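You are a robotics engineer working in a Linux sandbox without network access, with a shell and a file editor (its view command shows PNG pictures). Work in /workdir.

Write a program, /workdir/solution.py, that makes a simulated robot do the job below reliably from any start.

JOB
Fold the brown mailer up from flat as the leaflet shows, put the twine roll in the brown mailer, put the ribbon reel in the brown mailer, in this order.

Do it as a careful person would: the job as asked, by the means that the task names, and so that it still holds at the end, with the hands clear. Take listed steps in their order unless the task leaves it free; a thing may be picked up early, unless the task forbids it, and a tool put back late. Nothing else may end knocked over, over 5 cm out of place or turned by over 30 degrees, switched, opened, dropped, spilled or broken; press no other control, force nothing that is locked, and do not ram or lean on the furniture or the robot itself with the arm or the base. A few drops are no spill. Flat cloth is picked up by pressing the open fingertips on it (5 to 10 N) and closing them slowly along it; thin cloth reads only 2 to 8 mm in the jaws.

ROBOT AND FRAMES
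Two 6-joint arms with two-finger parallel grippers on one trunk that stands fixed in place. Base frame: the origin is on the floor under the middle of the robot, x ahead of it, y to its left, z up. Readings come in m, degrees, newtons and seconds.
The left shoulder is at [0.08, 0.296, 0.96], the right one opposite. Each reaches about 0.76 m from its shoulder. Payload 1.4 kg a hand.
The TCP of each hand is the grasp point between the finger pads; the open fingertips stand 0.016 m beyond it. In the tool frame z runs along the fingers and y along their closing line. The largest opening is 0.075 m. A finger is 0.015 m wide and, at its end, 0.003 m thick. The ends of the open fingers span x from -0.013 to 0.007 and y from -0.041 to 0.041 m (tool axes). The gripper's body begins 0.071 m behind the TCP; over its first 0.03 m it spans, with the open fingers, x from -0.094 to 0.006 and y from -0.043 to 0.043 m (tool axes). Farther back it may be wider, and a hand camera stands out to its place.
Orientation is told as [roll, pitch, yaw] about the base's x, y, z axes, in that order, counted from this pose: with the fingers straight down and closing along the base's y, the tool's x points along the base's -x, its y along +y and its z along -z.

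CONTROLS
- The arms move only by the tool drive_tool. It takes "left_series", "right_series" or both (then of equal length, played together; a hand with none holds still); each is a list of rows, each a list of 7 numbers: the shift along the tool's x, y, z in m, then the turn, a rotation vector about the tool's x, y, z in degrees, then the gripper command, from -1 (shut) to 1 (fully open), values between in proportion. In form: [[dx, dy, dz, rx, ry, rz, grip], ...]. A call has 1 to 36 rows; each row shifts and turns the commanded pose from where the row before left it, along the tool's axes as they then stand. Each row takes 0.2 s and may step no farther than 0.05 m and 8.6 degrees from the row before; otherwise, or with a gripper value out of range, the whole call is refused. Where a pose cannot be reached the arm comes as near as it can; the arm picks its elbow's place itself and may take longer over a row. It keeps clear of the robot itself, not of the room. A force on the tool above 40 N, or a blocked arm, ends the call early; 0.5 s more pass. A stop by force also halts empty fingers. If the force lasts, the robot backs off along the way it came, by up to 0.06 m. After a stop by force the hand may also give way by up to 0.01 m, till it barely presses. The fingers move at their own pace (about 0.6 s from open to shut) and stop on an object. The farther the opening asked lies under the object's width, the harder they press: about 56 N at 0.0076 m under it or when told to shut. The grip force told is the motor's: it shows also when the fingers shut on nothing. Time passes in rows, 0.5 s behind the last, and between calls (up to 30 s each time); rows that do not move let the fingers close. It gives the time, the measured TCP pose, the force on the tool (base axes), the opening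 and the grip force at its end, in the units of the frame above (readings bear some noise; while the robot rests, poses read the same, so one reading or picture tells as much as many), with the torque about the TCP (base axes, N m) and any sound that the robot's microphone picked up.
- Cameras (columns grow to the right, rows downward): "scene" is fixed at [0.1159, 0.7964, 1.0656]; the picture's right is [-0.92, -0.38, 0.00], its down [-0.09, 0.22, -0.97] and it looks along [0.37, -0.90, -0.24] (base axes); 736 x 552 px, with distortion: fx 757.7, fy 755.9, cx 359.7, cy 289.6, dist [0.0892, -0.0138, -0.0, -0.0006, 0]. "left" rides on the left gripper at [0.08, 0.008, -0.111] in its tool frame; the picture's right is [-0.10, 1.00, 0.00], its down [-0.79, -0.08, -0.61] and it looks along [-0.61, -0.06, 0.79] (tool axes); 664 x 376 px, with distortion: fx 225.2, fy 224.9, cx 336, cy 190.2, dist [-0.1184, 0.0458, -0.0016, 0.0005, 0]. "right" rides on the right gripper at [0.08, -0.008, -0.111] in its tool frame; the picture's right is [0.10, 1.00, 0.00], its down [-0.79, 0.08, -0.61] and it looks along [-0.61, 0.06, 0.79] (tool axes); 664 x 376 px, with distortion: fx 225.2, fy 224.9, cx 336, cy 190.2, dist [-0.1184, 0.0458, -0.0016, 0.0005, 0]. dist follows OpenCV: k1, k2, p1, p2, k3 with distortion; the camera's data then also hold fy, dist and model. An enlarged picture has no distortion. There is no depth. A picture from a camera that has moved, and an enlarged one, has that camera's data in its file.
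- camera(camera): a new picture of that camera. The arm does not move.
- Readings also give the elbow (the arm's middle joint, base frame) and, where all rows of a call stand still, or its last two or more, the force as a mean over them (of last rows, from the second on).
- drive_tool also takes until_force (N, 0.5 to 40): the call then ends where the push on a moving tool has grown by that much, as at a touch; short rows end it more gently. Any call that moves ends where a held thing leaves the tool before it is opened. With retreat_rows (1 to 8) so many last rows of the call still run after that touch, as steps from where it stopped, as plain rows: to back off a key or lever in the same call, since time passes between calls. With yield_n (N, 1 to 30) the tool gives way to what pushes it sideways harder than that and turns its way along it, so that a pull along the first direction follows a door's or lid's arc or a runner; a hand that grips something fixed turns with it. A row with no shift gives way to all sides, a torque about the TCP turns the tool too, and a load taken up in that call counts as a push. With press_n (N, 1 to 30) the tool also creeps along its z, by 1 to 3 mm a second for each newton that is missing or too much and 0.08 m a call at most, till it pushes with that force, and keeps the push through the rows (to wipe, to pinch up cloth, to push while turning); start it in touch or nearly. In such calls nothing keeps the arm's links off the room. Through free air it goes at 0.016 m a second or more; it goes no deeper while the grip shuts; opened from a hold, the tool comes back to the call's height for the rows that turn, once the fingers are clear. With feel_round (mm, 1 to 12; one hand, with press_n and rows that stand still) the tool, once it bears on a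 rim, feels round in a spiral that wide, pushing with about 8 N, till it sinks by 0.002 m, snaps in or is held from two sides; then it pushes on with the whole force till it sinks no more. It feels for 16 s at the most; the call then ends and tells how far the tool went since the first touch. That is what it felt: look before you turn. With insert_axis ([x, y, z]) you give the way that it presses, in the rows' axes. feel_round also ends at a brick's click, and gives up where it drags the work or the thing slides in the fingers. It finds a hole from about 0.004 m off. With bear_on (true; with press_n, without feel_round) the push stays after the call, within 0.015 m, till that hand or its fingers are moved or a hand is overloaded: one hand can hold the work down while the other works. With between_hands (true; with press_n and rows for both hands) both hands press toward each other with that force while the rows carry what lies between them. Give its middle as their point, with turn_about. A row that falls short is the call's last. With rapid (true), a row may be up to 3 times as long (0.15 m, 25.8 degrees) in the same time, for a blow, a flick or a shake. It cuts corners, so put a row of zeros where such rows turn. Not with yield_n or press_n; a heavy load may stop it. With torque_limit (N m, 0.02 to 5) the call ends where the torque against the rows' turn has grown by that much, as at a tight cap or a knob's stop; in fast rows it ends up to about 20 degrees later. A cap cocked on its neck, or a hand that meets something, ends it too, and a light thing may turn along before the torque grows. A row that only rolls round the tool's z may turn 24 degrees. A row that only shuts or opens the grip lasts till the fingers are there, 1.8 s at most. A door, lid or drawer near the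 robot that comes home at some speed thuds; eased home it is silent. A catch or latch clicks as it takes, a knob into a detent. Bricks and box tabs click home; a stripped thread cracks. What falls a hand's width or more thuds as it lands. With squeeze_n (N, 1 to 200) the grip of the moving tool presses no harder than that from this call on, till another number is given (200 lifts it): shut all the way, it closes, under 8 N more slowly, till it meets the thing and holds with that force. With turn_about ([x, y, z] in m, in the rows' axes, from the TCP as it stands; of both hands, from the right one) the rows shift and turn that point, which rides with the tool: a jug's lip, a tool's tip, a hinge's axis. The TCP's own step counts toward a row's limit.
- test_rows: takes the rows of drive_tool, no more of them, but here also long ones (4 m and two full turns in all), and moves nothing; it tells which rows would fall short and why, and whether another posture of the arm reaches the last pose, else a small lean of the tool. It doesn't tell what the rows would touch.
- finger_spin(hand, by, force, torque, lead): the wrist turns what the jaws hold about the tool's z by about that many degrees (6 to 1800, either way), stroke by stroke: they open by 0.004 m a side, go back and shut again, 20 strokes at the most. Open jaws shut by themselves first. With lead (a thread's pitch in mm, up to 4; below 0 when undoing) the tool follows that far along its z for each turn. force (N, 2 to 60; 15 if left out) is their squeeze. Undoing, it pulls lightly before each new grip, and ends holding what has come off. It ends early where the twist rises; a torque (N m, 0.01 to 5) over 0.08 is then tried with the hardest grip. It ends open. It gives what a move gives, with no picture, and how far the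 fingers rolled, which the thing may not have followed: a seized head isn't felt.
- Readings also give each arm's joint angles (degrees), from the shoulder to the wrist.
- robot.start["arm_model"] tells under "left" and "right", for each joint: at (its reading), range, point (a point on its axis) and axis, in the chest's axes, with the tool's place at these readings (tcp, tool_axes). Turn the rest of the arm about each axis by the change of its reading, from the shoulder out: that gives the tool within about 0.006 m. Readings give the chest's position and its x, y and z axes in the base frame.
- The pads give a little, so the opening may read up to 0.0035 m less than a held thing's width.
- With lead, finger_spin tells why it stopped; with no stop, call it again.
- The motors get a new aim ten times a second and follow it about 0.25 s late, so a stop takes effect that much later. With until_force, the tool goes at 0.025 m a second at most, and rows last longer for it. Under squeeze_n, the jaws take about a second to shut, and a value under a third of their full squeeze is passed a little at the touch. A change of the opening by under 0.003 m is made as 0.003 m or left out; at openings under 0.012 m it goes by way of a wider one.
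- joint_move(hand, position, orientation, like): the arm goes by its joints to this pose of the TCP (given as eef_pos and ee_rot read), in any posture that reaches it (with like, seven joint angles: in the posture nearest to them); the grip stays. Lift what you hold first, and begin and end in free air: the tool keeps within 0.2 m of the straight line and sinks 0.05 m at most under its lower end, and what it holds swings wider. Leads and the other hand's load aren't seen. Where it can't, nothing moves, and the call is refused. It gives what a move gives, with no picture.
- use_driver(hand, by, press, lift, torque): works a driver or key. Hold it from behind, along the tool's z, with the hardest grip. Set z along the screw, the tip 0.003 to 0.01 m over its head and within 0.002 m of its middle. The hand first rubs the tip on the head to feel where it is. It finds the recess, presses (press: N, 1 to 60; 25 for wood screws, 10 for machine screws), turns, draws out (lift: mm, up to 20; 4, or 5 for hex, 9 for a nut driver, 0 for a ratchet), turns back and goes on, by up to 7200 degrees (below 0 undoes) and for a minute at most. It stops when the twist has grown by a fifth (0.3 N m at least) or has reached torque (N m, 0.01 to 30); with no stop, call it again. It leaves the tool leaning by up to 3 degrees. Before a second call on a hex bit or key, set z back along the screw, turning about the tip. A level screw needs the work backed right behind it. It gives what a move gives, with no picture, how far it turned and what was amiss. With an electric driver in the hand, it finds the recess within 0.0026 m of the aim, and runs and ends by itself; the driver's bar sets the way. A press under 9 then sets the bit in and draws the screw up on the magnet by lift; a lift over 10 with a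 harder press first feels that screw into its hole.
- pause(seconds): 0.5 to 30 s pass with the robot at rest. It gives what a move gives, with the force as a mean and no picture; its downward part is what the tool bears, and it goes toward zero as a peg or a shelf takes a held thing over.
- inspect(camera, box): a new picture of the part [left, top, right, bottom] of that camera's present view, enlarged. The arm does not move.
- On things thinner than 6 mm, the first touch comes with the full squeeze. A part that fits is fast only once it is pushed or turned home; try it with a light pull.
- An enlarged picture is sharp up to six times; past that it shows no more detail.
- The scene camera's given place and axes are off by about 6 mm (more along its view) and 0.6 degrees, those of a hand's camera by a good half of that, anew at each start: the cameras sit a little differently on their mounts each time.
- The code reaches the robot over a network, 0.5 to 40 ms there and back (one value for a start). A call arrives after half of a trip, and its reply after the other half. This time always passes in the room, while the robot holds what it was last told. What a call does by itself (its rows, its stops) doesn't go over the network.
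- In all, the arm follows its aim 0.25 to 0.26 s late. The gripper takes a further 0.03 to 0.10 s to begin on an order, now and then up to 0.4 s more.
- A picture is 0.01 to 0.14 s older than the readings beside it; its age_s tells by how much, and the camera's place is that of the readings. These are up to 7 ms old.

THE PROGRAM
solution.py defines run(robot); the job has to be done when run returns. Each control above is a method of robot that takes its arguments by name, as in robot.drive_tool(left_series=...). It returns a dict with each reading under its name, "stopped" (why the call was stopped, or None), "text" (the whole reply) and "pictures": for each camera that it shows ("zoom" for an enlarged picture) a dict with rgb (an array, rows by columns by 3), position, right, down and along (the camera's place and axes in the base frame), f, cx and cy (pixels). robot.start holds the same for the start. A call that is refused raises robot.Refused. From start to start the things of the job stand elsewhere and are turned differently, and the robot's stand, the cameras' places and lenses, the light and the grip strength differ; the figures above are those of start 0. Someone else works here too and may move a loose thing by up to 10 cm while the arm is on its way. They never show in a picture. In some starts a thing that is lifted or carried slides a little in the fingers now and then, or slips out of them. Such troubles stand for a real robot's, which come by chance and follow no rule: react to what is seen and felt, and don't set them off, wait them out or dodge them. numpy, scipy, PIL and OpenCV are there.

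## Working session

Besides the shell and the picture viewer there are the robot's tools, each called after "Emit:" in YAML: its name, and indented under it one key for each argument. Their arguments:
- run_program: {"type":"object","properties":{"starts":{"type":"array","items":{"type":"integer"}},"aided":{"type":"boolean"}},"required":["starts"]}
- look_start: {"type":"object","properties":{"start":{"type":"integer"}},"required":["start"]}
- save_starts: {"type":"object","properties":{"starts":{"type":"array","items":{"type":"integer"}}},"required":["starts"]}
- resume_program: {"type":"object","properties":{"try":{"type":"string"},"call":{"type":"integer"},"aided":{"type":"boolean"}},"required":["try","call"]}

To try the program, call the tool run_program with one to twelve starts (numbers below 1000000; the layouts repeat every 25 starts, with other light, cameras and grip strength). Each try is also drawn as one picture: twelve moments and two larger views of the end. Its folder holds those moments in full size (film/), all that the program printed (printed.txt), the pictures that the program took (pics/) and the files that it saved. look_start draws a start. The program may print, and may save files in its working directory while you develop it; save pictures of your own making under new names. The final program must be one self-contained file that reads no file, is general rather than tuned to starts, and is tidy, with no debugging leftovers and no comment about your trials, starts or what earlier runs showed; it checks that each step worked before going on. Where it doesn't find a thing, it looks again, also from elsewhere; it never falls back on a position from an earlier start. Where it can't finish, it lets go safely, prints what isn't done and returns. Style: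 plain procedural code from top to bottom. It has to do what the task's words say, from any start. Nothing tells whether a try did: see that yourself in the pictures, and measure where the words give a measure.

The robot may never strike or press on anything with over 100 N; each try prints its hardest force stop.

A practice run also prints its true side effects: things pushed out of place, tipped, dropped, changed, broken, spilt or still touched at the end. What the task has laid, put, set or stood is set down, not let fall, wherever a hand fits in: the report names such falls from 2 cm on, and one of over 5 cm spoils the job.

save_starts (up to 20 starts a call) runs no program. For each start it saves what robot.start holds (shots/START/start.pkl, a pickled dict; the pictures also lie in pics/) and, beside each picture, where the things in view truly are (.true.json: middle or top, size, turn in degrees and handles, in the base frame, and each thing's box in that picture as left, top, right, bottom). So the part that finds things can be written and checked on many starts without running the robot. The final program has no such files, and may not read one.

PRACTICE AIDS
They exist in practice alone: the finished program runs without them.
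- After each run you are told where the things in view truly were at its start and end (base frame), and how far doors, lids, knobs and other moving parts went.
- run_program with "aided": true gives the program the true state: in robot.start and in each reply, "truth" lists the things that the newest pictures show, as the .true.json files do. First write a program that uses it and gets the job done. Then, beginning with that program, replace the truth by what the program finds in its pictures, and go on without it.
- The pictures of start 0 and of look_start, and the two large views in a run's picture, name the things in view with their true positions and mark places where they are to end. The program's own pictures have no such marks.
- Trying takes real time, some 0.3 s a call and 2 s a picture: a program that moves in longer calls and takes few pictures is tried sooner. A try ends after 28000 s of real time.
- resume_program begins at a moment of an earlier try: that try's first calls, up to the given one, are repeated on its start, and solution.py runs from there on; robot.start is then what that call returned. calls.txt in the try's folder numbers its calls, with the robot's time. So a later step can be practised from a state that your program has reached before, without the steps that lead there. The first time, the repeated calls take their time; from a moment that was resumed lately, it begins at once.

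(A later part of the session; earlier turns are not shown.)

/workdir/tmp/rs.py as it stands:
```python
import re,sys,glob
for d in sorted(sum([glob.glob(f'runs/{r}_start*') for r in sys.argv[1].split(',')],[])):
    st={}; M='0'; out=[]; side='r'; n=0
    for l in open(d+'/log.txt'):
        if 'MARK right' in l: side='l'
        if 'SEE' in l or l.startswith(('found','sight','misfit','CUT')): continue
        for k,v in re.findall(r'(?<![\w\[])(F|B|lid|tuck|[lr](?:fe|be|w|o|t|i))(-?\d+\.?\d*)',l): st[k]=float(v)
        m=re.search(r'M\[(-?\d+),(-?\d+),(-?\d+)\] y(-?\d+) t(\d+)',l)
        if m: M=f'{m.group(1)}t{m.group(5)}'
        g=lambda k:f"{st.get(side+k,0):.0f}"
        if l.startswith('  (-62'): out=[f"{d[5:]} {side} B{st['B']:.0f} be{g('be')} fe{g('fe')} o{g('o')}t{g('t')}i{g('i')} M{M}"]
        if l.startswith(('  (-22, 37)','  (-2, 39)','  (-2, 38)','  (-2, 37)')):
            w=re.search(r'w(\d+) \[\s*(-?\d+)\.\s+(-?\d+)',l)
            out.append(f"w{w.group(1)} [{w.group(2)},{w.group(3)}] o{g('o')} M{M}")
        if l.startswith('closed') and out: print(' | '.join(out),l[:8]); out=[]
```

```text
truly, parts that move: brown mailer tuck flap turns from 90 (shut) to 0 (open) degrees: -0 at the start, -0 to 24.7 on the way, 16 at the end; brown mailer lid turns from 90 (shut) to 0 (open) degrees: -0 at the start, -11.2 to 11.7 on the way, -0.4 at the end; brown mailer left lid wing turns from 90 (shut) to 0 (open) degrees: 0 at the start, 0 to 0.5 on the way, 0.2 at the end; brown mailer right lid wing turns from 90 (shut) to 0 (open) degrees: 0 at the start, -0.8 to 0.6 on the way, -0.7 at the end; brown mailer back wall turns from 90 (shut) to 0 (open) degrees: -0 at the start, -0.1 to 128.7 on the way, 89.3 at the end; brown mailer left back ear turns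 from 90 (shut) to 0 (open) degrees: 0 at the start, 0 to 140.5 on the way, 89.4 at the end; brown mailer right back ear turns from 90 (shut) to 0 (open) degrees: 0 at the start, 0 to 145.3 on the way, 89.4 at the end; brown mailer right inner wall turns from 90 (shut) to 0 (open) degrees: -0 at the start, -0.1 to 111.8 on the way, 86.3 at the end
The mailer is folded, with the twine roll and the ribbon reel in it.

start 111: the program ran to its end; ended at 1291 s after 838 calls; force stops 0; side effects: none; picture: runs/067_start111/film.png
truly, at the start (base frame, m): brown mailer middle [0.358, -0.084, 0.741], turned -109.0 degrees; twine roll middle [0.346, 0.263, 0.759], turned -31.0 degrees; brown mailer inside top [0.362, -0.085, 0.743], turned -109.0 degrees; ribbon reel middle [0.344, -0.329, 0.75], turned -43.0 degrees; brown mailer right wall top middle [0.311, -0.221, 0.741], turned to -0.0 degrees (shut 90.0, open 0.0); brown mailer right outer wall middle [0.321, -0.193, 0.741], turned to -0.0 degrees (shut 90.0, open 0.0); brown mailer right inner wall middle [0.302, -0.248, 0.741], turned to -0.0 degrees (shut 90.0, open 0.0); brown mailer left front ear middle [0.32, 0.042, 0.741], turned to -0.0 degrees (shut 90.0, open 0.0); brown mailer right back ear middle [0.396, -0.21, 0.741], turned to 0.0 degrees (shut 90.0, open 0.0); brown mailer right front ear middle [0.251, -0.161, 0.741], turned to -0.0 degrees (shut 90.0, open 0.0); brown mailer front wall middle [0.284, -0.059, 0.741], turned to 0.0 degrees (shut 90.0, open 0.0); brown mailer left outer wall middle [0.395, 0.025, 0.741], turned to -0.0 degrees (shut 90.0, open 0.0); brown mailer left wall top middle [0.404, 0.053, 0.741], turned to -0.0 degrees (shut 90.0, open 0.0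); brown mailer left inner wall middle [0.414, 0.081, 0.741], turned to -0.0 degrees (shut 90.0, open 0.0); brown mailer right lid wing middle [0.474, -0.225, 0.741], turned to 0.0 degrees (shut 90.0, open 0.0); brown mailer back wall middle [0.432, -0.109, 0.741], turned to -0.0 degrees (shut 90.0, open 0.0)
truly, at the end (base frame, m): brown mailer middle [0.457, -0.032, 0.742], turned -92.0 degrees; twine roll middle [0.47, 0.002, 0.762], turned -34.0 degrees; brown mailer inside top [0.461, -0.032, 0.743], turned -92.0 degrees; ribbon reel middle [0.449, -0.061, 0.753], turned -45.0 degrees; wooden tray middle [0.415, 0.495, 0.754], turned -90.0 degrees; brown mailer right lid wing middle [0.506, -0.13, 0.845], turned to 0.3 degrees (shut 90.0, open 0.0); brown mailer right wall top middle [0.455, -0.117, 0.794], turned to 93.7 degrees (shut 90.0, open 0.0); brown mailer right outer wall middle [0.455, -0.121, 0.768], turned to 89.5 degrees (shut 90.0, open 0.0); brown mailer right inner wall middle [0.455, -0.113, 0.768], turned to 85.5 degrees (shut 90.0, open 0.0); brown mailer right back ear middle [0.484, -0.118, 0.767], turned to 89.4 degrees (shut 90.0, open 0.0); brown mailer left lid wing middle [0.512, 0.062, 0.845], turned to 0.3 degrees (shut 90.0, open 0.0); brown mailer tuck flap middle [0.504, -0.034, 0.917], turned to 13.0 degrees (shut 90.0, open 0.0); brown mailer left wall top middle [0.46, 0.053, 0.794], turned to 95.0 degrees (shut 90.0, open 0.0); brown mailer left outer wall middle [0.46, 0.056, 0.768], turned to 89.5 degrees (shut 90.0, open 0.0); brown mailer left inner wall middle [0.46, 0.049, 0.768], turned to 84.2 degrees (shut 90.0, open 0.0); brown mailer lid middle [0.509, -0.034, 0.844], turned to -0.2 degrees (shut 90.0, open 0.0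)
truly, parts that move: brown mailer right wall top turns from 90 (shut) to 0 (open) degrees: -0 at the start, -0 to 98.7 on the way, 93.7 at the end; brown mailer right outer wall turns from 90 (shut) to 0 (open) degrees: -0 at the start, -0.3 to 90.4 on the way, 89.5 at the end; brown mailer right inner wall turns from 90 (shut) to 0 (open) degrees: -0 at the start, -0.3 to 110.1 on the way, 85.5 at the end; brown mailer left front ear turns from 90 (shut) to 0 (open) degrees: -0 at the start, -25.4 to 150.6 on the way, 89.4 at the end; brown mailer right back ear turns from 90 (shut) to 0 (open) degrees: 0 at the start, 0 to 139.4 on the way, 89.4 at the end; brown mailer right front ear turns from 90 (shut) to 0 (open) degrees: -0 at the start, -25.4 to 152.3 on the way, 89.4 at the end; brown mailer front wall turns from 90 (shut) to 0 (open) degrees: 0 at the start, 0 to 145.3 on the way, 89.4 at the end; brown mailer left outer wall turns from 90 (shut) to 0 (open) degrees: -0 at the start, -0.3 to 90.5 on the way, 89.5 at the end
The mailer is folded, with the twine roll and the ribbon reel in it.

start 125: the program ran to its end; ended at 1125 s after 717 calls; force stops 0; side effects: none; picture: runs/067_start125/film.png
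truly, at the start (base frame, m): brown mailer middle [0.504, 0.139, 0.741], turned 169.0 degrees; twine roll middle [0.394, 0.313, 0.759], turned -74.0 degrees; brown mailer inside top [0.503, 0.135, 0.743], turned 169.0 degrees; ribbon reel middle [0.471, -0.162, 0.75], turned -115.0 degrees; brown mailer right inner wall middle [0.333, 0.172, 0.741], turned to -0.0 degrees (shut 90.0, open 0.0); brown mailer right wall top middle [0.362, 0.166, 0.741], turned to -0.0 degrees (shut 90.0, open 0.0); brown mailer right outer wall middle [0.391, 0.161, 0.741], turned to -0.0 degrees (shut 90.0, open 0.0); brown mailer right front ear middle [0.413, 0.235, 0.741], turned to -0.0 degrees (shut 90.0, open 0.0); brown mailer right back ear middle [0.385, 0.084, 0.741], turned to 0.0 degrees (shut 90.0, open 0.0); brown mailer front wall middle [0.519, 0.216, 0.741], turned to 0.0 degrees (shut 90.0, open 0.0); brown mailer back wall middle [0.49, 0.063, 0.741], turned to -0.0 degrees (shut 90.0, open 0.0); brown mailer right lid wing middle [0.381, 0.005, 0.741], turned to 0.0 degrees (shut 90.0, open 0.0); brown mailer lid middle [0.475, -0.012, 0.741], turned to -0.0 degrees (shut 90.0, open 0.0); brown mailer left front ear middle [0.624, 0.195, 0.741], turned to -0.0 degrees (shut 90.0, open 0.0); brown mailer left outer wall middle [0.617, 0.118, 0.741], turned to -0.0 degrees (shut 90.0, open 0.0); brown mailer left back ear middle [0.595, 0.044, 0.741], turned to 0.0 degrees (shut 90.0, open 0.0)
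truly, at the end (base frame, m): brown mailer middle [0.461, 0.003, 0.742], turned -99.0 degrees; twine roll middle [0.471, 0.036, 0.762], turned -80.0 degrees; brown mailer inside top [0.465, 0.002, 0.743], turned -99.0 degrees; ribbon reel middle [0.45, -0.024, 0.753], turned -121.0 degrees; brown mailer right lid wing middle [0.497, -0.101, 0.845], turned to 0.3 degrees (shut 90.0, open 0.0); brown mailer right wall top middle [0.447, -0.081, 0.794], turned to 93.5 degrees (shut 90.0, open 0.0); brown mailer left wall top middle [0.474, 0.087, 0.794], turned to 95.0 degrees (shut 90.0, open 0.0); brown mailer left lid wing middle [0.528, 0.089, 0.845], turned to 0.0 degrees (shut 90.0, open 0.0); brown mailer right outer wall middle [0.447, -0.085, 0.768], turned to 89.5 degrees (shut 90.0, open 0.0); brown mailer left outer wall middle [0.475, 0.09, 0.768], turned to 89.5 degrees (shut 90.0, open 0.0); brown mailer right inner wall middle [0.448, -0.078, 0.768], turned to 85.7 degrees (shut 90.0, open 0.0); brown mailer left inner wall middle [0.474, 0.083, 0.768], turned to 84.2 degrees (shut 90.0, open 0.0); brown mailer tuck flap middle [0.507, -0.005, 0.916], turned to 16.8 degrees (shut 90.0, open 0.0); brown mailer front wall middle [0.41, 0.011, 0.768], turned to 89.5 degrees (shut 90.0, open 0.0); brown mailer lid middle [0.513, -0.006, 0.844], turned to -0.1 degrees (shut 90.0, open 0.0); wooden tray middle [0.515, 0.595, 0.754], turned -90.0 degrees
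truly, parts that move: brown mailer right inner wall turns from 90 (shut) to 0 (open) degrees: -0 at the start, -0 to 110.1 on the way, 85.7 at the end; brown mailer right wall top turns from 90 (shut) to 0 (open) degrees: -0 at the start, -0.1 to 98.1 on the way, 93.5 at the end; brown mailer right outer wall turns from 90 (shut) to 0 (open) degrees: -0 at the start, -0.3 to 90.4 on the way, 89.5 at the end; brown mailer right front ear turns from 90 (shut) to 0 (open) degrees: -0 at the start, -27.9 to 153 on the way, 89.4 at the end; brown mailer right back ear turns from 90 (shut) to 0 (open) degrees: 0 at the start, 0 to 141.7 on the way, 89.4 at the end; brown mailer front wall turns from 90 (shut) to 0 (open) degrees: 0 at the start, 0 to 146.8 on the way, 89.5 at the end; brown mailer back wall turns from 90 (shut) to 0 (open) degrees: -0 at the start, -0.2 to 128.3 on the way, 89.4 at the end; brown mailer right lid wing turns from 90 (shut) to 0 (open) degrees: 0 at the start, 0 to 0.5 on the way, 0.3 at the end
The mailer is folded, with the twine roll and the ribbon reel in it.

start 127: the program ran to its end; ended at 1143 s after 753 calls; force stops 0; side effects: none; picture: runs/067_start127/film.png
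truly, at the start (base frame, m): brown mailer middle [0.472, -0.096, 0.741], turned -18.0 degrees; twine roll middle [0.355, 0.208, 0.759], turned -156.0 degrees; brown mailer inside top [0.473, -0.092, 0.743], turned -18.0 degrees; ribbon reel middle [0.337, -0.369, 0.75], turned -27.0 degrees; brown mailer left inner wall middle [0.307, -0.042, 0.741], turned to -0.0 degrees (shut 90.0, open 0.0); brown mailer left wall top middle [0.334, -0.051, 0.741], turned to -0.0 degrees (shut 90.0, open 0.0); brown mailer left back ear middle [0.394, 0.01, 0.741], turned to 0.0 degrees (shut 90.0, open 0.0); brown mailer left outer wall middle [0.363, -0.06, 0.741], turned to -0.0 degrees (shut 90.0, open 0.0); brown mailer left lid wing middle [0.429, 0.081, 0.741], turned to 0.0 degrees (shut 90.0, open 0.0); brown mailer left front ear middle [0.346, -0.136, 0.741], turned to -0.0 degrees (shut 90.0, open 0.0); brown mailer front wall middle [0.448, -0.17, 0.741], turned to 0.0 degrees (shut 90.0, open 0.0); brown mailer back wall middle [0.496, -0.022, 0.741], turned to -0.0 degrees (shut 90.0, open 0.0); brown mailer lid middle [0.52, 0.051, 0.741], turned to -0.0 degrees (shut 90.0, open 0.0); brown mailer right front ear middle [0.55, -0.202, 0.741], turned to -0.0 degrees (shut 90.0, open 0.0); brown mailer tuck flap middle [0.543, 0.12, 0.741], turned to -0.0 degrees (shut 90.0, open 0.0); brown mailer right outer wall middle [0.581, -0.132, 0.741], turned to -0.0 degrees (shut 90.0, open 0.0)
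truly, at the end (base frame, m): brown mailer middle [0.44, -0.009, 0.741], turned -91.0 degrees; twine roll middle [0.451, 0.03, 0.762], turned -160.0 degrees; brown mailer inside top [0.444, -0.009, 0.743], turned -91.0 degrees; ribbon reel middle [0.435, -0.032, 0.753], turned -30.0 degrees; wooden tray middle [0.415, 0.445, 0.754], turned -90.0 degrees; brown mailer right lid wing middle [0.491, -0.106, 0.845], turned to -0.7 degrees (shut 90.0, open 0.0); brown mailer right wall top middle [0.438, -0.094, 0.794], turned to 93.0 degrees (shut 90.0, open 0.0); brown mailer left lid wing middle [0.496, 0.086, 0.845], turned to 0.2 degrees (shut 90.0, open 0.0); brown mailer right outer wall middle [0.438, -0.097, 0.768], turned to 89.5 degrees (shut 90.0, open 0.0); brown mailer right inner wall middle [0.438, -0.09, 0.768], turned to 86.2 degrees (shut 90.0, open 0.0); brown mailer left wall top middle [0.442, 0.077, 0.794], turned to 94.9 degrees (shut 90.0, open 0.0); brown mailer left outer wall middle [0.443, 0.08, 0.768], turned to 89.5 degrees (shut 90.0, open 0.0); brown mailer left inner wall middle [0.442, 0.073, 0.768], turned to 84.3 degrees (shut 90.0, open 0.0); brown mailer tuck flap middle [0.488, -0.01, 0.916], turned to 17.0 degrees (shut 90.0, open 0.0); brown mailer lid middle [0.493, -0.01, 0.844], turned to -0.5 degrees (shut 90.0, open 0.0); brown mailer front wall middle [0.389, -0.007, 0.768], turned to 89.5 degrees (shut 90.0, open 0.0)
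truly, parts that move: brown mailer left inner wall turns from 90 (shut) to 0 (open) degrees: -0 at the start, -0 to 110.8 on the way, 84.3 at the end; brown mailer left wall top turns from 90 (shut) to 0 (open) degrees: -0 at the start, -0 to 98.9 on the way, 94.9 at the end; brown mailer left back ear turns from 90 (shut) to 0 (open) degrees: 0 at the start, 0 to 140.3 on the way, 89.4 at the end; brown mailer left outer wall turns from 90 (shut) to 0 (open) degrees: -0 at the start, -0.3 to 90.5 on the way, 89.5 at the end; brown mailer left lid wing turns from 90 (shut) to 0 (open) degrees: 0 at the start, 0 to 0.3 on the way, 0.2 at the end; brown mailer left front ear turns from 90 (shut) to 0 (open) degrees: -0 at the start, -27.9 to 157.6 on the way, 89.4 at the end; brown mailer front wall turns from 90 (shut) to 0 (open) degrees: 0 at the start, 0 to 146.3 on the way, 89.5 at the end; brown mailer back wall turns from 90 (shut) to 0 (open) degrees: -0 at the start, -0.1 to 127.4 on the way, 89.4 at the end
The mailer is folded, with the twine roll and the ribbon reel in it.

start 128: the program ran to its end; ended at 1266 s after 803 calls; force stops 0; side effects: none; picture: runs/067_start128/film.png
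truly, at the start (base frame, m): brown mailer middle [0.489, -0.024, 0.741], turned -95.0 degrees; twine roll middle [0.485, 0.248, 0.759], turned -127.0 degrees; brown mailer inside top [0.493, -0.024, 0.743], turned -95.0 degrees; ribbon reel middle [0.378, -0.279, 0.75], turned 155.0 degrees; brown mailer right front ear middle [0.403, -0.123, 0.741], turned to -0.0 degrees (shut 90.0, open 0.0); brown mailer right inner wall middle [0.473, -0.197, 0.741], turned to -0.0 degrees (shut 90.0, open 0.0); brown mailer right wall top middle [0.476, -0.168, 0.741], turned to -0.0 degrees (shut 90.0, open 0.0); brown mailer right outer wall middle [0.479, -0.138, 0.741], turned to -0.0 degrees (shut 90.0, open 0.0); brown mailer front wall middle [0.412, -0.017, 0.741], turned to 0.0 degrees (shut 90.0, open 0.0); brown mailer right back ear middle [0.556, -0.137, 0.741], turned to 0.0 degrees (shut 90.0, open 0.0); brown mailer left front ear middle [0.423, 0.09, 0.741], turned to -0.0 degrees (shut 90.0, open 0.0); brown mailer back wall middle [0.567, -0.031, 0.741], turned to -0.0 degrees (shut 90.0, open 0.0); brown mailer left outer wall middle [0.5, 0.091, 0.741], turned to -0.0 degrees (shut 90.0, open 0.0); brown mailer left wall top middle [0.502, 0.121, 0.741], turned to -0.0 degrees (shut 90.0, open 0.0); brown mailer right lid wing middle [0.635, -0.133, 0.741], turned to 0.0 degrees (shut 90.0, open 0.0); brown mailer left inner wall middle [0.505, 0.15, 0.741], turned to -0.0 degrees (shut 90.0, open 0.0)
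truly, at the end (base frame, m): brown mailer middle [0.465, -0.026, 0.742], turned -95.0 degrees; twine roll middle [0.475, 0.006, 0.762], turned -131.0 degrees; brown mailer inside top [0.469, -0.026, 0.743], turned -95.0 degrees; ribbon reel middle [0.456, -0.054, 0.753], turned 151.0 degrees; brown mailer right lid wing middle [0.512, -0.126, 0.845], turned to 0.2 degrees (shut 90.0, open 0.0); brown mailer right wall top middle [0.458, -0.111, 0.794], turned to 92.9 degrees (shut 90.0, open 0.0); brown mailer right outer wall middle [0.457, -0.114, 0.768], turned to 89.5 degrees (shut 90.0, open 0.0); brown mailer right inner wall middle [0.458, -0.107, 0.768], turned to 86.3 degrees (shut 90.0, open 0.0); wooden tray middle [0.515, 0.495, 0.754], turned -90.0 degrees; brown mailer left wall top middle [0.472, 0.059, 0.794], turned to 95.0 degrees (shut 90.0, open 0.0); brown mailer left lid wing middle [0.528, 0.065, 0.845], turned to -0.3 degrees (shut 90.0, open 0.0); brown mailer tuck flap middle [0.519, -0.03, 0.917], turned to 13.9 degrees (shut 90.0, open 0.0); brown mailer left outer wall middle [0.472, 0.062, 0.768], turned to 89.5 degrees (shut 90.0, open 0.0); brown mailer left inner wall middle [0.471, 0.055, 0.768], turned to 84.2 degrees (shut 90.0, open 0.0); brown mailer lid middle [0.52, -0.03, 0.844], turned to -3.5 degrees (shut 90.0, open 0.0); brown mailer front wall middle [0.413, -0.022, 0.768], turned to 89.3 degrees (shut 90.0, open 0.0)
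truly, parts that move: brown mailer right front ear turns from 90 (shut) to 0 (open) degrees: -0 at the start, -34.6 to 148.6 on the way, 89.4 at the end; brown mailer right inner wall turns from 90 (shut) to 0 (open) degrees: -0 at the start, -0 to 109.9 on the way, 86.3 at the end; brown mailer right wall top turns from 90 (shut) to 0 (open) degrees: -0 at the start, -0.1 to 99 on the way, 92.9 at the end; brown mailer right outer wall turns from 90 (shut) to 0 (open) degrees: -0 at the start, -0.2 to 90.5 on the way, 89.5 at the end; brown mailer front wall turns from 90 (shut) to 0 (open) degrees: 0 at the start, 0 to 148.3 on the way, 89.3 at the end; brown mailer right back ear turns from 90 (shut) to 0 (open) degrees: 0 at the start, 0 to 144.8 on the way, 89.4 at the end; brown mailer left front ear turns from 90 (shut) to 0 (open) degrees: -0 at the start, -34.6 to 157.8 on the way, 89.4 at the end; brown mailer back wall turns from 90 (shut) to 0 (open) degrees: -0 at the start, -0.1 to 131.5 on the way, 89.7 at the end
The mailer is folded, with the twine roll and the ribbon reel in it.

start 130: the program ran to its end; ended at 1124 s after 728 calls; force stops 0; side effects: none; picture: runs/067_start130/film.png
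truly, at the start (base frame, m): brown mailer middle [0.379, -0.084, 0.741], turned -137.0 degrees; twine roll middle [0.454, 0.185, 0.759], turned -13.0 degrees; brown mailer inside top [0.382, -0.087, 0.743], turned -137.0 degrees; ribbon reel middle [0.385, -0.376, 0.75], turned 34.0 degrees; wooden tray middle [0.415, 0.445, 0.754], turned -90.0 degrees; brown mailer right back ear middle [0.353, -0.213, 0.741], turned to 0.0 degrees (shut 90.0, open 0.0); brown mailer right wall top middle [0.273, -0.183, 0.741], turned to -0.0 degrees (shut 90.0, open 0.0); brown mailer right inner wall middle [0.252, -0.203, 0.741], turned to 0.0 degrees (shut 90.0, open 0.0); brown mailer right outer wall middle [0.295, -0.163, 0.741], turned to -0.0 degrees (shut 90.0, open 0.0); brown mailer right lid wing middle [0.415, -0.263, 0.741], turned to 0.0 degrees (shut 90.0, open 0.0); brown mailer right front ear middle [0.248, -0.102, 0.741], turned to -0.0 degrees (shut 90.0, open 0.0); brown mailer back wall middle [0.432, -0.141, 0.741], turned to -0.0 degrees (shut 90.0, open 0.0); brown mailer lid middle [0.485, -0.196, 0.741], turned to -0.0 degrees (shut 90.0, open 0.0); brown mailer front wall middle [0.326, -0.027, 0.741], turned to 0.0 degrees (shut 90.0, open 0.0); brown mailer tuck flap middle [0.534, -0.249, 0.741], turned to -0.0 degrees (shut 90.0, open 0.0); brown mailer left back ear middle [0.509, -0.066, 0.741], turned to 0.0 degrees (shut 90.0, open 0.0)
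truly, at the end (base frame, m): brown mailer middle [0.472, -0.02, 0.742], turned -96.0 degrees; twine roll middle [0.479, 0.016, 0.762], turned -18.0 degrees; brown mailer inside top [0.476, -0.02, 0.743], turned -96.0 degrees; ribbon reel middle [0.463, -0.046, 0.753], turned 26.0 degrees; wooden tray middle [0.415, 0.445, 0.754], turned -90.0 degrees; brown mailer right lid wing middle [0.514, -0.121, 0.845], turned to 0.1 degrees (shut 90.0, open 0.0); brown mailer right wall top middle [0.463, -0.105, 0.794], turned to 93.0 degrees (shut 90.0, open 0.0); brown mailer right outer wall middle [0.462, -0.108, 0.768], turned to 89.5 degrees (shut 90.0, open 0.0); brown mailer right inner wall middle [0.463, -0.101, 0.768], turned to 86.2 degrees (shut 90.0, open 0.0); brown mailer left wall top middle [0.481, 0.065, 0.794], turned to 95.0 degrees (shut 90.0, open 0.0); brown mailer left lid wing middle [0.534, 0.07, 0.845], turned to 0.2 degrees (shut 90.0, open 0.0); brown mailer left outer wall middle [0.481, 0.068, 0.768], turned to 89.5 degrees (shut 90.0, open 0.0); brown mailer tuck flap middle [0.52, -0.025, 0.917], turned to 12.7 degrees (shut 90.0, open 0.0); brown mailer left inner wall middle [0.48, 0.061, 0.768], turned to 84.2 degrees (shut 90.0, open 0.0); brown mailer left back ear middle [0.51, 0.062, 0.767], turned to 89.4 degrees (shut 90.0, open 0.0); brown mailer lid middle [0.524, -0.026, 0.844], turned to -0.3 degrees (shut 90.0, open 0.0)
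truly, parts that move: brown mailer right back ear turns from 90 (shut) to 0 (open) degrees: 0 at the start, 0 to 144.5 on the way, 89.4 at the end; brown mailer right wall top turns from 90 (shut) to 0 (open) degrees: -0 at the start, -0 to 97.9 on the way, 93 at the end; brown mailer right inner wall turns from 90 (shut) to 0 (open) degrees: 0 at the start, -0.2 to 109.9 on the way, 86.2 at the end; brown mailer right outer wall turns from 90 (shut) to 0 (open) degrees: -0 at the start, -0.3 to 90.4 on the way, 89.5 at the end; brown mailer right lid wing turns from 90 (shut) to 0 (open) degrees: 0 at the start, 0 to 0.2 on the way, 0.1 at the end; brown mailer right front ear turns from 90 (shut) to 0 (open) degrees: -0 at the start, -22.4 to 151.7 on the way, 89.4 at the end; brown mailer back wall turns from 90 (shut) to 0 (open) degrees: -0 at the start, -0.1 to 128.2 on the way, 89.6 at the end; brown mailer lid turns from 90 (shut) to 0 (open) degrees: -0 at the start, -13.2 to 11.5 on the way, -0.3 at the end
The mailer is folded, with the twine roll and the ribbon reel in it.

start 132: the program ran to its end; ended at 1283 s after 831 calls; force stops 2, the hardest at 40 N; side effects: none; picture: runs/067_start132/film.png
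truly, at the start (base frame, m): brown mailer middle [0.471, -0.063, 0.741], turned -99.0 degrees; twine roll middle [0.587, 0.18, 0.759], turned -6.0 degrees; brown mailer inside top [0.475, -0.064, 0.743], turned -99.0 degrees; ribbon reel middle [0.513, -0.317, 0.75], turned -73.0 degrees; wooden tray middle [0.565, 0.495, 0.754], turned -90.0 degrees; brown mailer right inner wall middle [0.444, -0.235, 0.741], turned to -0.0 degrees (shut 90.0, open 0.0); brown mailer right wall top middle [0.449, -0.207, 0.741], turned to -0.0 degrees (shut 90.0, open 0.0)
truly, at the end (base frame, m): brown mailer middle [0.478, 0.003, 0.741], turned -101.0 degrees; twine roll middle [0.494, 0.039, 0.762], turned -16.0 degrees; brown mailer inside top [0.482, 0.003, 0.743], turned -101.0 degrees; ribbon reel middle [0.464, -0.021, 0.753], turned -83.0 degrees; brown mailer right lid wing middle [0.512, -0.101, 0.845], turned to 0.1 degrees (shut 90.0, open 0.0); brown mailer right wall top middle [0.462, -0.08, 0.794], turned to 92.5 degrees (shut 90.0, open 0.0); brown mailer left wall top middle [0.494, 0.087, 0.794], turned to 94.7 degrees (shut 90.0, open 0.0); brown mailer right outer wall middle [0.461, -0.084, 0.768], turned to 89.5 degrees (shut 90.0, open 0.0); brown mailer left lid wing middle [0.549, 0.088, 0.845], turned to -0.6 degrees (shut 90.0, open 0.0); brown mailer right inner wall middle [0.462, -0.077, 0.769], turned to 86.7 degrees (shut 90.0, open 0.0); brown mailer left outer wall middle [0.495, 0.09, 0.768], turned to 89.5 degrees (shut 90.0, open 0.0); brown mailer left inner wall middle [0.493, 0.083, 0.768], turned to 84.5 degrees (shut 90.0, open 0.0); brown mailer right back ear middle [0.491, -0.086, 0.767], turned to 89.4 degrees (shut 90.0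, open 0.0); wooden tray middle [0.565, 0.495, 0.754], turned -90.0 degrees; brown mailer tuck flap middle [0.524, -0.006, 0.916], turned to 19.7 degrees (shut 90.0, open 0.0); brown mailer front wall middle [0.427, 0.013, 0.768], turned to 89.3 degrees (shut 90.0, open 0.0)
truly, parts that move: brown mailer right inner wall turns from 90 (shut) to 0 (open) degrees: -0 at the start, -0 to 109.8 on the way, 86.7 at the end; brown mailer right wall top turns from 90 (shut) to 0 (open) degrees: -0 at the start, -0 to 94.9 on the way, 92.5 at the end; brown mailer left inner wall turns from 90 (shut) to 0 (open) degrees: -0 at the start, -0.1 to 110.9 on the way, 84.5 at the end; brown mailer left front ear turns from 90 (shut) to 0 (open) degrees: -0 at the start, -26.5 to 153.6 on the way, 89.4 at the end; brown mailer left wall top turns from 90 (shut) to 0 (open) degrees: -0 at the start, -0.5 to 98.6 on the way, 94.7 at the end; brown mailer left outer wall turns from 90 (shut) to 0 (open) degrees: -0 at the start, -0.3 to 90.4 on the way, 89.5 at the end; brown mailer left back ear turns from 90 (shut) to 0 (open) degrees: 0 at the start, 0 to 139 on the way, 89.4 at the end; brown mailer front wall turns from 90 (shut) to 0 (open) degrees: 0 at the start, 0 to 145.7 on the way, 89.3 at the end
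The mailer is folded, with the twine roll and the ribbon reel in it.

start 139: the program ran to its end; ended at 1180 s after 743 calls; force stops 0; side effects: none; picture: runs/067_start139/film.png
truly, at the start (base frame, m): brown mailer middle [0.449, 0.096, 0.741], turned -106.0 degrees; twine roll middle [0.406, 0.307, 0.759], turned 156.0 degrees; brown mailer inside top [0.453, 0.095, 0.743], turned -106.0 degrees; ribbon reel middle [0.534, -0.112, 0.75], turned -5.0 degrees; brown mailer left front ear middle [0.405, 0.22, 0.741], turned to -0.0 degrees (shut 90.0, open 0.0); brown mailer front wall middle [0.374, 0.118, 0.741], turned to 0.0 degrees (shut 90.0, open 0.0); brown mailer left outer wall middle [0.481, 0.207, 0.741], turned to -0.0 degrees (shut 90.0, open 0.0); brown mailer left wall top middle [0.489, 0.235, 0.741], turned to -0.0 degrees (shut 90.0, open 0.0); brown mailer left inner wall middle [0.497, 0.263, 0.741], turned to -0.0 degrees (shut 90.0, open 0.0); brown mailer left back ear middle [0.552, 0.178, 0.741], turned to 0.0 degrees (shut 90.0, open 0.0); brown mailer right front ear middle [0.346, 0.014, 0.741], turned to -0.0 degrees (shut 90.0, open 0.0); brown mailer back wall middle [0.524, 0.074, 0.741], turned to -0.0 degrees (shut 90.0, open 0.0); brown mailer right outer wall middle [0.417, -0.014, 0.741], turned to -0.0 degrees (shut 90.0, open 0.0); brown mailer right wall top middle [0.409, -0.043, 0.741], turned to -0.0 degrees (shut 90.0, open 0.0); brown mailer left lid wing middle [0.625, 0.145, 0.741], turned to 0.0 degrees (shut 90.0, open 0.0); brown mailer right back ear middle [0.493, -0.028, 0.741], turned to 0.0 degrees (shut 90.0, open 0.0)
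truly, at the end (base frame, m): brown mailer middle [0.458, 0.024, 0.742], turned -96.0 degrees; twine roll middle [0.467, 0.057, 0.762], turned 150.0 degrees; brown mailer inside top [0.462, 0.023, 0.743], turned -96.0 degrees; ribbon reel middle [0.454, -0.004, 0.753], turned -8.0 degrees; brown mailer left lid wing middle [0.521, 0.114, 0.845], turned to 0.2 degrees (shut 90.0, open 0.0); brown mailer left wall top middle [0.468, 0.108, 0.794], turned to 95.0 degrees (shut 90.0, open 0.0); brown mailer left outer wall middle [0.468, 0.112, 0.768], turned to 89.5 degrees (shut 90.0, open 0.0); brown mailer right lid wing middle [0.5, -0.078, 0.845], turned to 0.3 degrees (shut 90.0, open 0.0); brown mailer left inner wall middle [0.467, 0.105, 0.768], turned to 84.2 degrees (shut 90.0, open 0.0); brown mailer right wall top middle [0.449, -0.061, 0.794], turned to 93.1 degrees (shut 90.0, open 0.0); brown mailer right outer wall middle [0.449, -0.064, 0.768], turned to 89.5 degrees (shut 90.0, open 0.0); brown mailer tuck flap middle [0.506, 0.019, 0.917], turned to 13.0 degrees (shut 90.0, open 0.0); brown mailer right inner wall middle [0.45, -0.057, 0.768], turned to 86.1 degrees (shut 90.0, open 0.0); brown mailer front wall middle [0.407, 0.029, 0.768], turned to 89.6 degrees (shut 90.0, open 0.0); brown mailer lid middle [0.511, 0.018, 0.844], turned to -0.1 degrees (shut 90.0, open 0.0); wooden tray middle [0.515, 0.595, 0.754], turned -90.0 degrees
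truly, parts that move: brown mailer left front ear turns from 90 (shut) to 0 (open) degrees: -0 at the start, -33.1 to 153.5 on the way, 89.4 at the end; brown mailer front wall turns from 90 (shut) to 0 (open) degrees: 0 at the start, 0 to 147.9 on the way, 89.6 at the end; brown mailer left outer wall turns from 90 (shut) to 0 (open) degrees: -0 at the start, -0.2 to 90.5 on the way, 89.5 at the end; brown mailer left wall top turns from 90 (shut) to 0 (open) degrees: -0 at the start, -0.4 to 99.3 on the way, 95 at the end; brown mailer left inner wall turns from 90 (shut) to 0 (open) degrees: -0 at the start, -0.1 to 110.9 on the way, 84.2 at the end; brown mailer left back ear turns from 90 (shut) to 0 (open) degrees: 0 at the start, 0 to 148.2 on the way, 89.4 at the end; brown mailer right front ear turns from 90 (shut) to 0 (open) degrees: -0 at the start, -33.1 to 151.8 on the way, 89.4 at the end; brown mailer back wall turns from 90 (shut) to 0 (open) degrees: -0 at the start, -0.1 to 129.4 on the way, 89.5 at the end
The mailer is folded, with the twine roll and the ribbon reel in it.

start 147: the program ran to its end; ended at 1288 s after 850 calls; force stops 0; side effects: none; picture: runs/067_start147/film.png
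truly, at the start (base frame, m): brown mailer middle [0.383, -0.053, 0.741], turned -93.0 degrees; twine roll middle [0.455, 0.226, 0.759], turned -44.0 degrees; brown mailer inside top [0.387, -0.053, 0.743], turned -93.0 degrees; ribbon reel middle [0.495, -0.304, 0.75], turned -11.0 degrees; brown mailer left front ear middle [0.312, 0.058, 0.741], turned to -0.0 degrees (shut 90.0, open 0.0); brown mailer front wall middle [0.305, -0.049, 0.741], turned to 0.0 degrees (shut 90.0, open 0.0); brown mailer left outer wall middle [0.389, 0.062, 0.741], turned to -0.0 degrees (shut 90.0, open 0.0); brown mailer left wall top middle [0.391, 0.092, 0.741], turned to -0.0 degrees (shut 90.0, open 0.0); brown mailer left inner wall middle [0.392, 0.121, 0.741], turned to -0.0 degrees (shut 90.0, open 0.0); brown mailer left back ear middle [0.465, 0.05, 0.741], turned to 0.0 degrees (shut 90.0, open 0.0); brown mailer right front ear middle [0.3, -0.156, 0.741], turned to -0.0 degrees (shut 90.0, open 0.0); brown mailer back wall middle [0.461, -0.057, 0.741], turned to -0.0 degrees (shut 90.0, open 0.0); brown mailer right outer wall middle [0.376, -0.168, 0.741], turned to -0.0 degrees (shut 90.0, open 0.0); brown mailer right wall top middle [0.375, -0.198, 0.741], turned to -0.0 degrees (shut 90.0, open 0.0); brown mailer left lid wing middle [0.543, 0.034, 0.741], turned to 0.0 degrees (shut 90.0, open 0.0); brown mailer right back ear middle [0.453, -0.164, 0.741], turned to 0.0 degrees (shut 90.0, open 0.0)
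truly, at the end (base frame, m): brown mailer middle [0.448, -0.007, 0.741], turned -94.0 degrees; twine roll middle [0.461, 0.027, 0.762], turned -44.0 degrees; brown mailer inside top [0.452, -0.007, 0.743], turned -94.0 degrees; ribbon reel middle [0.437, -0.034, 0.753], turned -21.0 degrees; brown mailer right lid wing middle [0.493, -0.107, 0.845], turned to 0.1 degrees (shut 90.0, open 0.0); wooden tray middle [0.465, 0.495, 0.754], turned -90.0 degrees; brown mailer right wall top middle [0.442, -0.092, 0.794], turned to 93.6 degrees (shut 90.0, open 0.0); brown mailer left lid wing middle [0.507, 0.085, 0.845], turned to 0.3 degrees (shut 90.0, open 0.0); brown mailer right outer wall middle [0.441, -0.095, 0.768], turned to 89.5 degrees (shut 90.0, open 0.0); brown mailer left wall top middle [0.454, 0.078, 0.794], turned to 94.8 degrees (shut 90.0, open 0.0); brown mailer right inner wall middle [0.442, -0.088, 0.768], turned to 85.7 degrees (shut 90.0, open 0.0); brown mailer left outer wall middle [0.454, 0.081, 0.768], turned to 89.5 degrees (shut 90.0, open 0.0); brown mailer left inner wall middle [0.454, 0.074, 0.768], turned to 84.4 degrees (shut 90.0, open 0.0); brown mailer tuck flap middle [0.496, -0.01, 0.917], turned to 13.2 degrees (shut 90.0, open 0.0); brown mailer lid middle [0.5, -0.011, 0.844], turned to 0.1 degrees (shut 90.0, open 0.0); brown mailer front wall middle [0.396, -0.003, 0.768], turned to 89.3 degrees (shut 90.0, open 0.0)
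truly, parts that move: brown mailer left front ear turns from 90 (shut) to 0 (open) degrees: -0 at the start, -20.1 to 154.9 on the way, 89.4 at the end; brown mailer front wall turns from 90 (shut) to 0 (open) degrees: 0 at the start, 0 to 143.4 on the way, 89.3 at the end; brown mailer left outer wall turns from 90 (shut) to 0 (open) degrees: -0 at the start, -0.3 to 90.5 on the way, 89.5 at the end; brown mailer left wall top turns from 90 (shut) to 0 (open) degrees: -0 at the start, -0.1 to 99.3 on the way, 94.8 at the end; brown mailer left inner wall turns from 90 (shut) to 0 (open) degrees: -0 at the start, -0 to 110.6 on the way, 84.4 at the end; brown mailer left back ear turns from 90 (shut) to 0 (open) degrees: 0 at the start, 0 to 140.5 on the way, 89.4 at the end; brown mailer right front ear turns from 90 (shut) to 0 (open) degrees: -0 at the start, -20.1 to 156.2 on the way, 89.4 at the end; brown mailer back wall turns from 90 (shut) to 0 (open) degrees: -0 at the start, -0.3 to 125.9 on the way, 89.3 at the end
The mailer is folded, with the twine roll and the ribbon reel in it.

start 149: the program ran to its end; ended at 1293 s after 841 calls; force stops 0; side effects: none; picture: runs/067_start149/film.png
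truly, at the start (base frame, m): brown mailer middle [0.401, 0.101, 0.741], turned -169.0 degrees; twine roll middle [0.308, 0.347, 0.759], turned 122.0 degrees; brown mailer inside top [0.401, 0.097, 0.743], turned -169.0 degrees; ribbon reel middle [0.501, -0.224, 0.75], turned -114.0 degrees; brown mailer right front ear middle [0.281, 0.156, 0.741], turned to -0.0 degrees (shut 90.0, open 0.0); brown mailer right outer wall middle [0.288, 0.079, 0.741], turned to -0.0 degrees (shut 90.0, open 0.0); brown mailer right wall top middle [0.258, 0.074, 0.741], turned to -0.0 degrees (shut 90.0, open 0.0); brown mailer front wall middle [0.386, 0.177, 0.741], turned to 0.0 degrees (shut 90.0, open 0.0); brown mailer right inner wall middle [0.23, 0.068, 0.741], turned to -0.0 degrees (shut 90.0, open 0.0); brown mailer right back ear middle [0.31, 0.006, 0.741], turned to 0.0 degrees (shut 90.0, open 0.0); brown mailer back wall middle [0.415, 0.024, 0.741], turned to -0.0 degrees (shut 90.0, open 0.0); brown mailer left front ear middle [0.492, 0.196, 0.741], turned to -0.0 degrees (shut 90.0, open 0.0); brown mailer left outer wall middle [0.514, 0.122, 0.741], turned to -0.0 degrees (shut 90.0, open 0.0); brown mailer right lid wing middle [0.335, -0.07, 0.741], turned to 0.0 degrees (shut 90.0, open 0.0); brown mailer lid middle [0.43, -0.051, 0.741], turned to -0.0 degrees (shut 90.0, open 0.0); brown mailer left wall top middle [0.543, 0.128, 0.741], turned to -0.0 degrees (shut 90.0, open 0.0)
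truly, at the end (base frame, m): brown mailer middle [0.437, 0.037, 0.741], turned -94.0 degrees; twine roll middle [0.449, 0.069, 0.762], turned 118.0 degrees; brown mailer inside top [0.441, 0.036, 0.743], turned -94.0 degrees; ribbon reel middle [0.426, 0.011, 0.753], turned -119.0 degrees; brown mailer left lid wing middle [0.497, 0.129, 0.845], turned to -0.6 degrees (shut 90.0, open 0.0); brown mailer left wall top middle [0.443, 0.122, 0.794], turned to 94.6 degrees (shut 90.0, open 0.0); brown mailer left outer wall middle [0.443, 0.125, 0.768], turned to 89.5 degrees (shut 90.0, open 0.0); brown mailer left inner wall middle [0.442, 0.118, 0.768], turned to 84.6 degrees (shut 90.0, open 0.0); brown mailer right lid wing middle [0.484, -0.063, 0.845], turned to -1.2 degrees (shut 90.0, open 0.0); brown mailer tuck flap middle [0.487, 0.033, 0.917], turned to 14.0 degrees (shut 90.0, open 0.0); brown mailer right wall top middle [0.431, -0.049, 0.794], turned to 93.2 degrees (shut 90.0, open 0.0); brown mailer right outer wall middle [0.431, -0.052, 0.768], turned to 89.5 degrees (shut 90.0, open 0.0); brown mailer front wall middle [0.385, 0.04, 0.768], turned to 89.6 degrees (shut 90.0, open 0.0); wooden tray middle [0.415, 0.595, 0.754], turned -90.0 degrees; brown mailer lid middle [0.49, 0.033, 0.844], turned to -1.2 degrees (shut 90.0, open 0.0); brown mailer right inner wall middle [0.432, -0.045, 0.768], turned to 86.0 degrees (shut 90.0, open 0.0)
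truly, parts that move: brown mailer right front ear turns from 90 (shut) to 0 (open) degrees: -0 at the start, -25.2 to 153.3 on the way, 89.4 at the end; brown mailer right outer wall turns from 90 (shut) to 0 (open) degrees: -0 at the start, -0.3 to 90.5 on the way, 89.5 at the end; brown mailer right wall top turns from 90 (shut) to 0 (open) degrees: -0 at the start, -0 to 95 on the way, 93.2 at the end; brown mailer front wall turns from 90 (shut) to 0 (open) degrees: 0 at the start, 0 to 145.3 on the way, 89.6 at the end; brown mailer right inner wall turns from 90 (shut) to 0 (open) degrees: -0 at the start, -0.2 to 110.7 on the way, 86 at the end; brown mailer right back ear turns from 90 (shut) to 0 (open) degrees: 0 at the start, 0 to 145.1 on the way, 89.4 at the end; brown mailer back wall turns from 90 (shut) to 0 (open) degrees: -0 at the start, -0.1 to 128.6 on the way, 89.5 at the end; brown mailer left front ear turns from 90 (shut) to 0 (open) degrees: -0 at the start, -25.2 to 154.4 on the way, 89.4 at the end
The mailer is folded, with the twine roll and the ribbon reel in it.
```

```bash
cd /workdir; python3 tmp/rs.py 067 | cut -c1-190; echo; for r in runs/067_*; do echo "== ${r:5}: $(grep -c '^CUT' $r/log.txt) cuts; $(grep -E '^closed' $r/log.txt | awk '{print $2}' | tr '\n' ' ') again:$(grep -c '  again' $r/log.txt) reach:$(grep -c '!! reach' $r/log.txt) hops:$(grep -c '  hop' $r/log.txt) aside:$(grep -c '^aside' $r/log.txt) inside:$(grep '^inside' $r/log.txt | awk '{print $4}' | tr '\n' ' ') ears:$(grep 'ear seen' $r/log.txt | awk '{print $6"/"$7}' | tr '\n' ' ')"; grep '^CUT' $r/log.txt | cut -c1-110 | sort | uniq -c; done
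```

```text
067_start106 r B85 be85 fe90 o12t48i16 M-4t0 | w75 [-22,39] o49 M-6t3 closed 1
067_start106 l B91 be83 fe93 o11t49i15 M2t1 | w75 [-25,40] o54 M1t1 | w74 [-4,44] o85 M1t1 | w54 [-3,39] o85 M1t1 | w44 [-1,36] o90 M1t1 closed 1
067_start111 r B86 be83 fe91 o13t48i15 M-3t0 | w75 [-25,41] o50 M-4t3 closed 1
067_start111 l B91 be84 fe90 o12t50i13 M1t0 | w75 [-20,42] o61 M1t1 | w75 [0,44] o90 M1t1 | w60 [-3,35] o87 M1t1 | w44 [-0,36] o90 M1t0 closed 1
067_start113 r B84 be86 fe92 o14t45i17 M-4t0 | w75 [-23,39] o54 M-4t3 closed 1
067_start113 l B87 be88 fe94 o14t51i13 M1t1 | w75 [-21,41] o62 M1t1 | w75 [-1,43] o90 M1t1 | w60 [-3,37] o88 M1t1 | w46 [-1,36] o90 M1t1 closed 1
067_start121 r B88 be86 fe92 o14t48i13 M-4t0 | w75 [-21,38] o56 M-5t2 closed 1
067_start121 l B89 be84 fe91 o14t56i11 M3t0 | w75 [-21,41] o62 M3t1 | w75 [1,43] o90 M3t0 | w58 [-1,37] o88 M3t0 | w46 [-1,34] o88 M3t0 closed 1
067_start125 r B85 be84 fe91 o12t42i16 M-4t0 | w75 [-23,38] o50 M-6t4 closed 1
067_start125 l B88 be90 fe92 o9t53i16 M2t0 | w75 [-27,35] o43 M2t1 | w75 [-3,39] o85 M2t0 | w57 [-2,40] o88 M2t1 | w46 [-1,35] o88 M2t0 closed 1
067_start127 r B86 be88 fe90 o13t47i14 M-2t0 | w75 [-24,38] o50 M-4t3 closed 1
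067_start127 l B88 be83 fe94 o14t46i18 M2t0 | w75 [-23,37] o58 M2t1 | w75 [-1,41] o89 M2t0 | w52 [-1,37] o89 M2t0 | w46 [-2,35] o88 M2t0 closed 1
067_start128 r B87 be86 fe88 o13t46i18 M-3t0 | w75 [-23,40] o55 M-4t3 closed 1
067_start128 l B89 be90 fe94 o11t56i12 M1t0 | w75 [-24,34] o51 M1t1 | w75 [-1,39] o90 M1t0 | w54 [-1,37] o90 M1t0 | w46 [-1,35] o90 M1t0 closed 1
067_start130 r B85 be86 fe90 o12t48i15 M-4t0 | w75 [-24,37] o49 M-5t4 closed 1
067_start130 l B88 be85 fe91 o11t54i13 M0t1 | w75 [-25,37] o51 M0t1 | w75 [-3,41] o86 M0t1 | w60 [-3,37] o86 M0t1 | w45 [-1,36] o89 M0t1 closed 1
067_start132 r B83 be87 fe93 o28t51i17 M-14t0 | w75 [-20,40] o61 M-2t1 closed 1
067_start132 l B88 be82 fe92 o14t48i16 M4t0 | w75 [-25,38] o55 M4t0 | w75 [-3,41] o86 M4t0 | w60 [-3,39] o86 M4t0 | w45 [-0,36] o89 M4t0 closed 1
067_start139 r B86 be84 fe90 o12t42i19 M-3t0 | w75 [-21,41] o56 M-5t3 closed 1
067_start139 l B88 be88 fe92 o13t52i14 M1t1 | w75 [-22,37] o56 M1t1 | w75 [-0,41] o90 M1t1 | w52 [-0,39] o90 M1t1 | w46 [-1,35] o90 M1t1 closed 1
067_start147 r B86 be86 fe93 o10t49i19 M-2t0 | w75 [-26,37] o47 M-3t3 closed 1
067_start147 l B88 be83 fe92 o13t53i15 M3t1 | w75 [-22,39] o57 M3t1 | w75 [-1,43] o88 M3t1 | w57 [-1,38] o88 M3t1 | w46 [-2,34] o88 M3t0 closed 1
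067_start149 r B92 be86 fe91 o12t52i14 M-2t0 | w75 [-23,39] o56 M-2t1 closed 0
067_start149 r B91 be87 fe87 o52t52i65 M-5t0 | w75 [-16,44] o71 M-5t0 closed 0
067_start149 r B87 be86 fe87 o52t53i65 M0t0 | w75 [-17,42] o70 M0t0 closed 1
067_start149 l B88 be84 fe92 o13t50i15 M2t0 | w75 [-24,37] o52 M2t1 | w75 [-2,40] o85 M2t1 | w61 [-2,37] o85 M2t1 | w43 [1,36] o90 M2t0 closed 1

== 067_start106: 0 cuts; 1 1  again:1 reach:0 hops:2 aside:2 inside:0.98 1.0  ears:0.56/0.21 0.97/0.55 0.52/0.28 0.73/0.49 
== 067_start111: 0 cuts; 1 1  again:2 reach:0 hops:3 aside:3 inside:0.9 1.0  ears:0.67/0.22 1.0/0.5 0.54/0.15 0.7/0.45 
== 067_start113: 0 cuts; 1 1  again:0 reach:0 hops:3 aside:2 inside:1.0 1.0  ears:0.61/0.37 0.99/0.56 0.46/0.28 0.76/0.53 
== 067_start121: 2 cuts; 1 1  again:2 reach:0 hops:3 aside:2 inside:0.94 1.0  ears:0.67/0.33 1.0/0.59 0.55/0.08 0.75/0.47 
      1 CUT stopped in row 22 (left hand): the arm was blocked (hand on something  ["n: row 21 (row 21: the arm would 
      1 CUT stopped in row 4 (left hand): the arm was blocked (hand on something o []
== 067_start125: 0 cuts; 1 1  again:0 reach:0 hops:2 aside:2 inside:1.0 1.0  ears:0.61/0.52 0.96/0.5 0.4/0.16 0.66/0.47 
== 067_start127: 0 cuts; 1 1  again:0 reach:0 hops:2 aside:2 inside:1.0 1.0  ears:0.67/0.48 1.0/0.55 0.36/0.05 0.69/0.43 
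== 067_start128: 1 cuts; 1 1  again:1 reach:0 hops:2 aside:2 inside:1.0 1.0  ears:0.72/0.54 0.98/0.48 0.47/0.12 0.71/0.51 
      1 CUT None ["an: row 1 (row 1: the arm can't take that pose from this posture; short by 0.0 m and 3.0 degrees)"]
== 067_start130: 0 cuts; 1 1  again:2 reach:0 hops:2 aside:2 inside:1.0 1.0  ears:0.61/0.45 1.0/0.48 0.55/0.2 0.88/0.52 
== 067_start132: 3 cuts; 1 1  again:0 reach:1 hops:3 aside:2 inside:0.97 1.0  ears:0.61/0.44 0.82/0.48 0.47/0.15 0.64/0.47 
      1 CUT None ["an: row 1 (row 1: the arm can't take that pose from this posture; short by 0.0 m and 4.0 degrees)"]
      2 CUT stopped in row 1 (left hand): the force on the tool passed its limit a []
== 067_start139: 0 cuts; 1 1  again:1 reach:0 hops:2 aside:2 inside:0.98 1.0  ears:0.61/0.54 0.98/0.49 0.45/0.09 0.63/0.47 
== 067_start147: 0 cuts; 1 1  again:1 reach:0 hops:2 aside:2 inside:1.0 1.0  ears:0.67/0.22 1.0/0.53 0.48/0.3 0.69/0.45 
== 067_start149: 2 cuts; 0 0 1 1  again:6 reach:0 hops:3 aside:2 inside:0.99 1.0  ears:0.67/0.42 0.94/0.41 0.4/0.21 0.71/0.46 
      1 CUT stopped in row 4 (right hand): the held thing left the tool; the comma []
      1 CUT stopped in row 5 (right hand): the held thing left the tool; the comma []
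```

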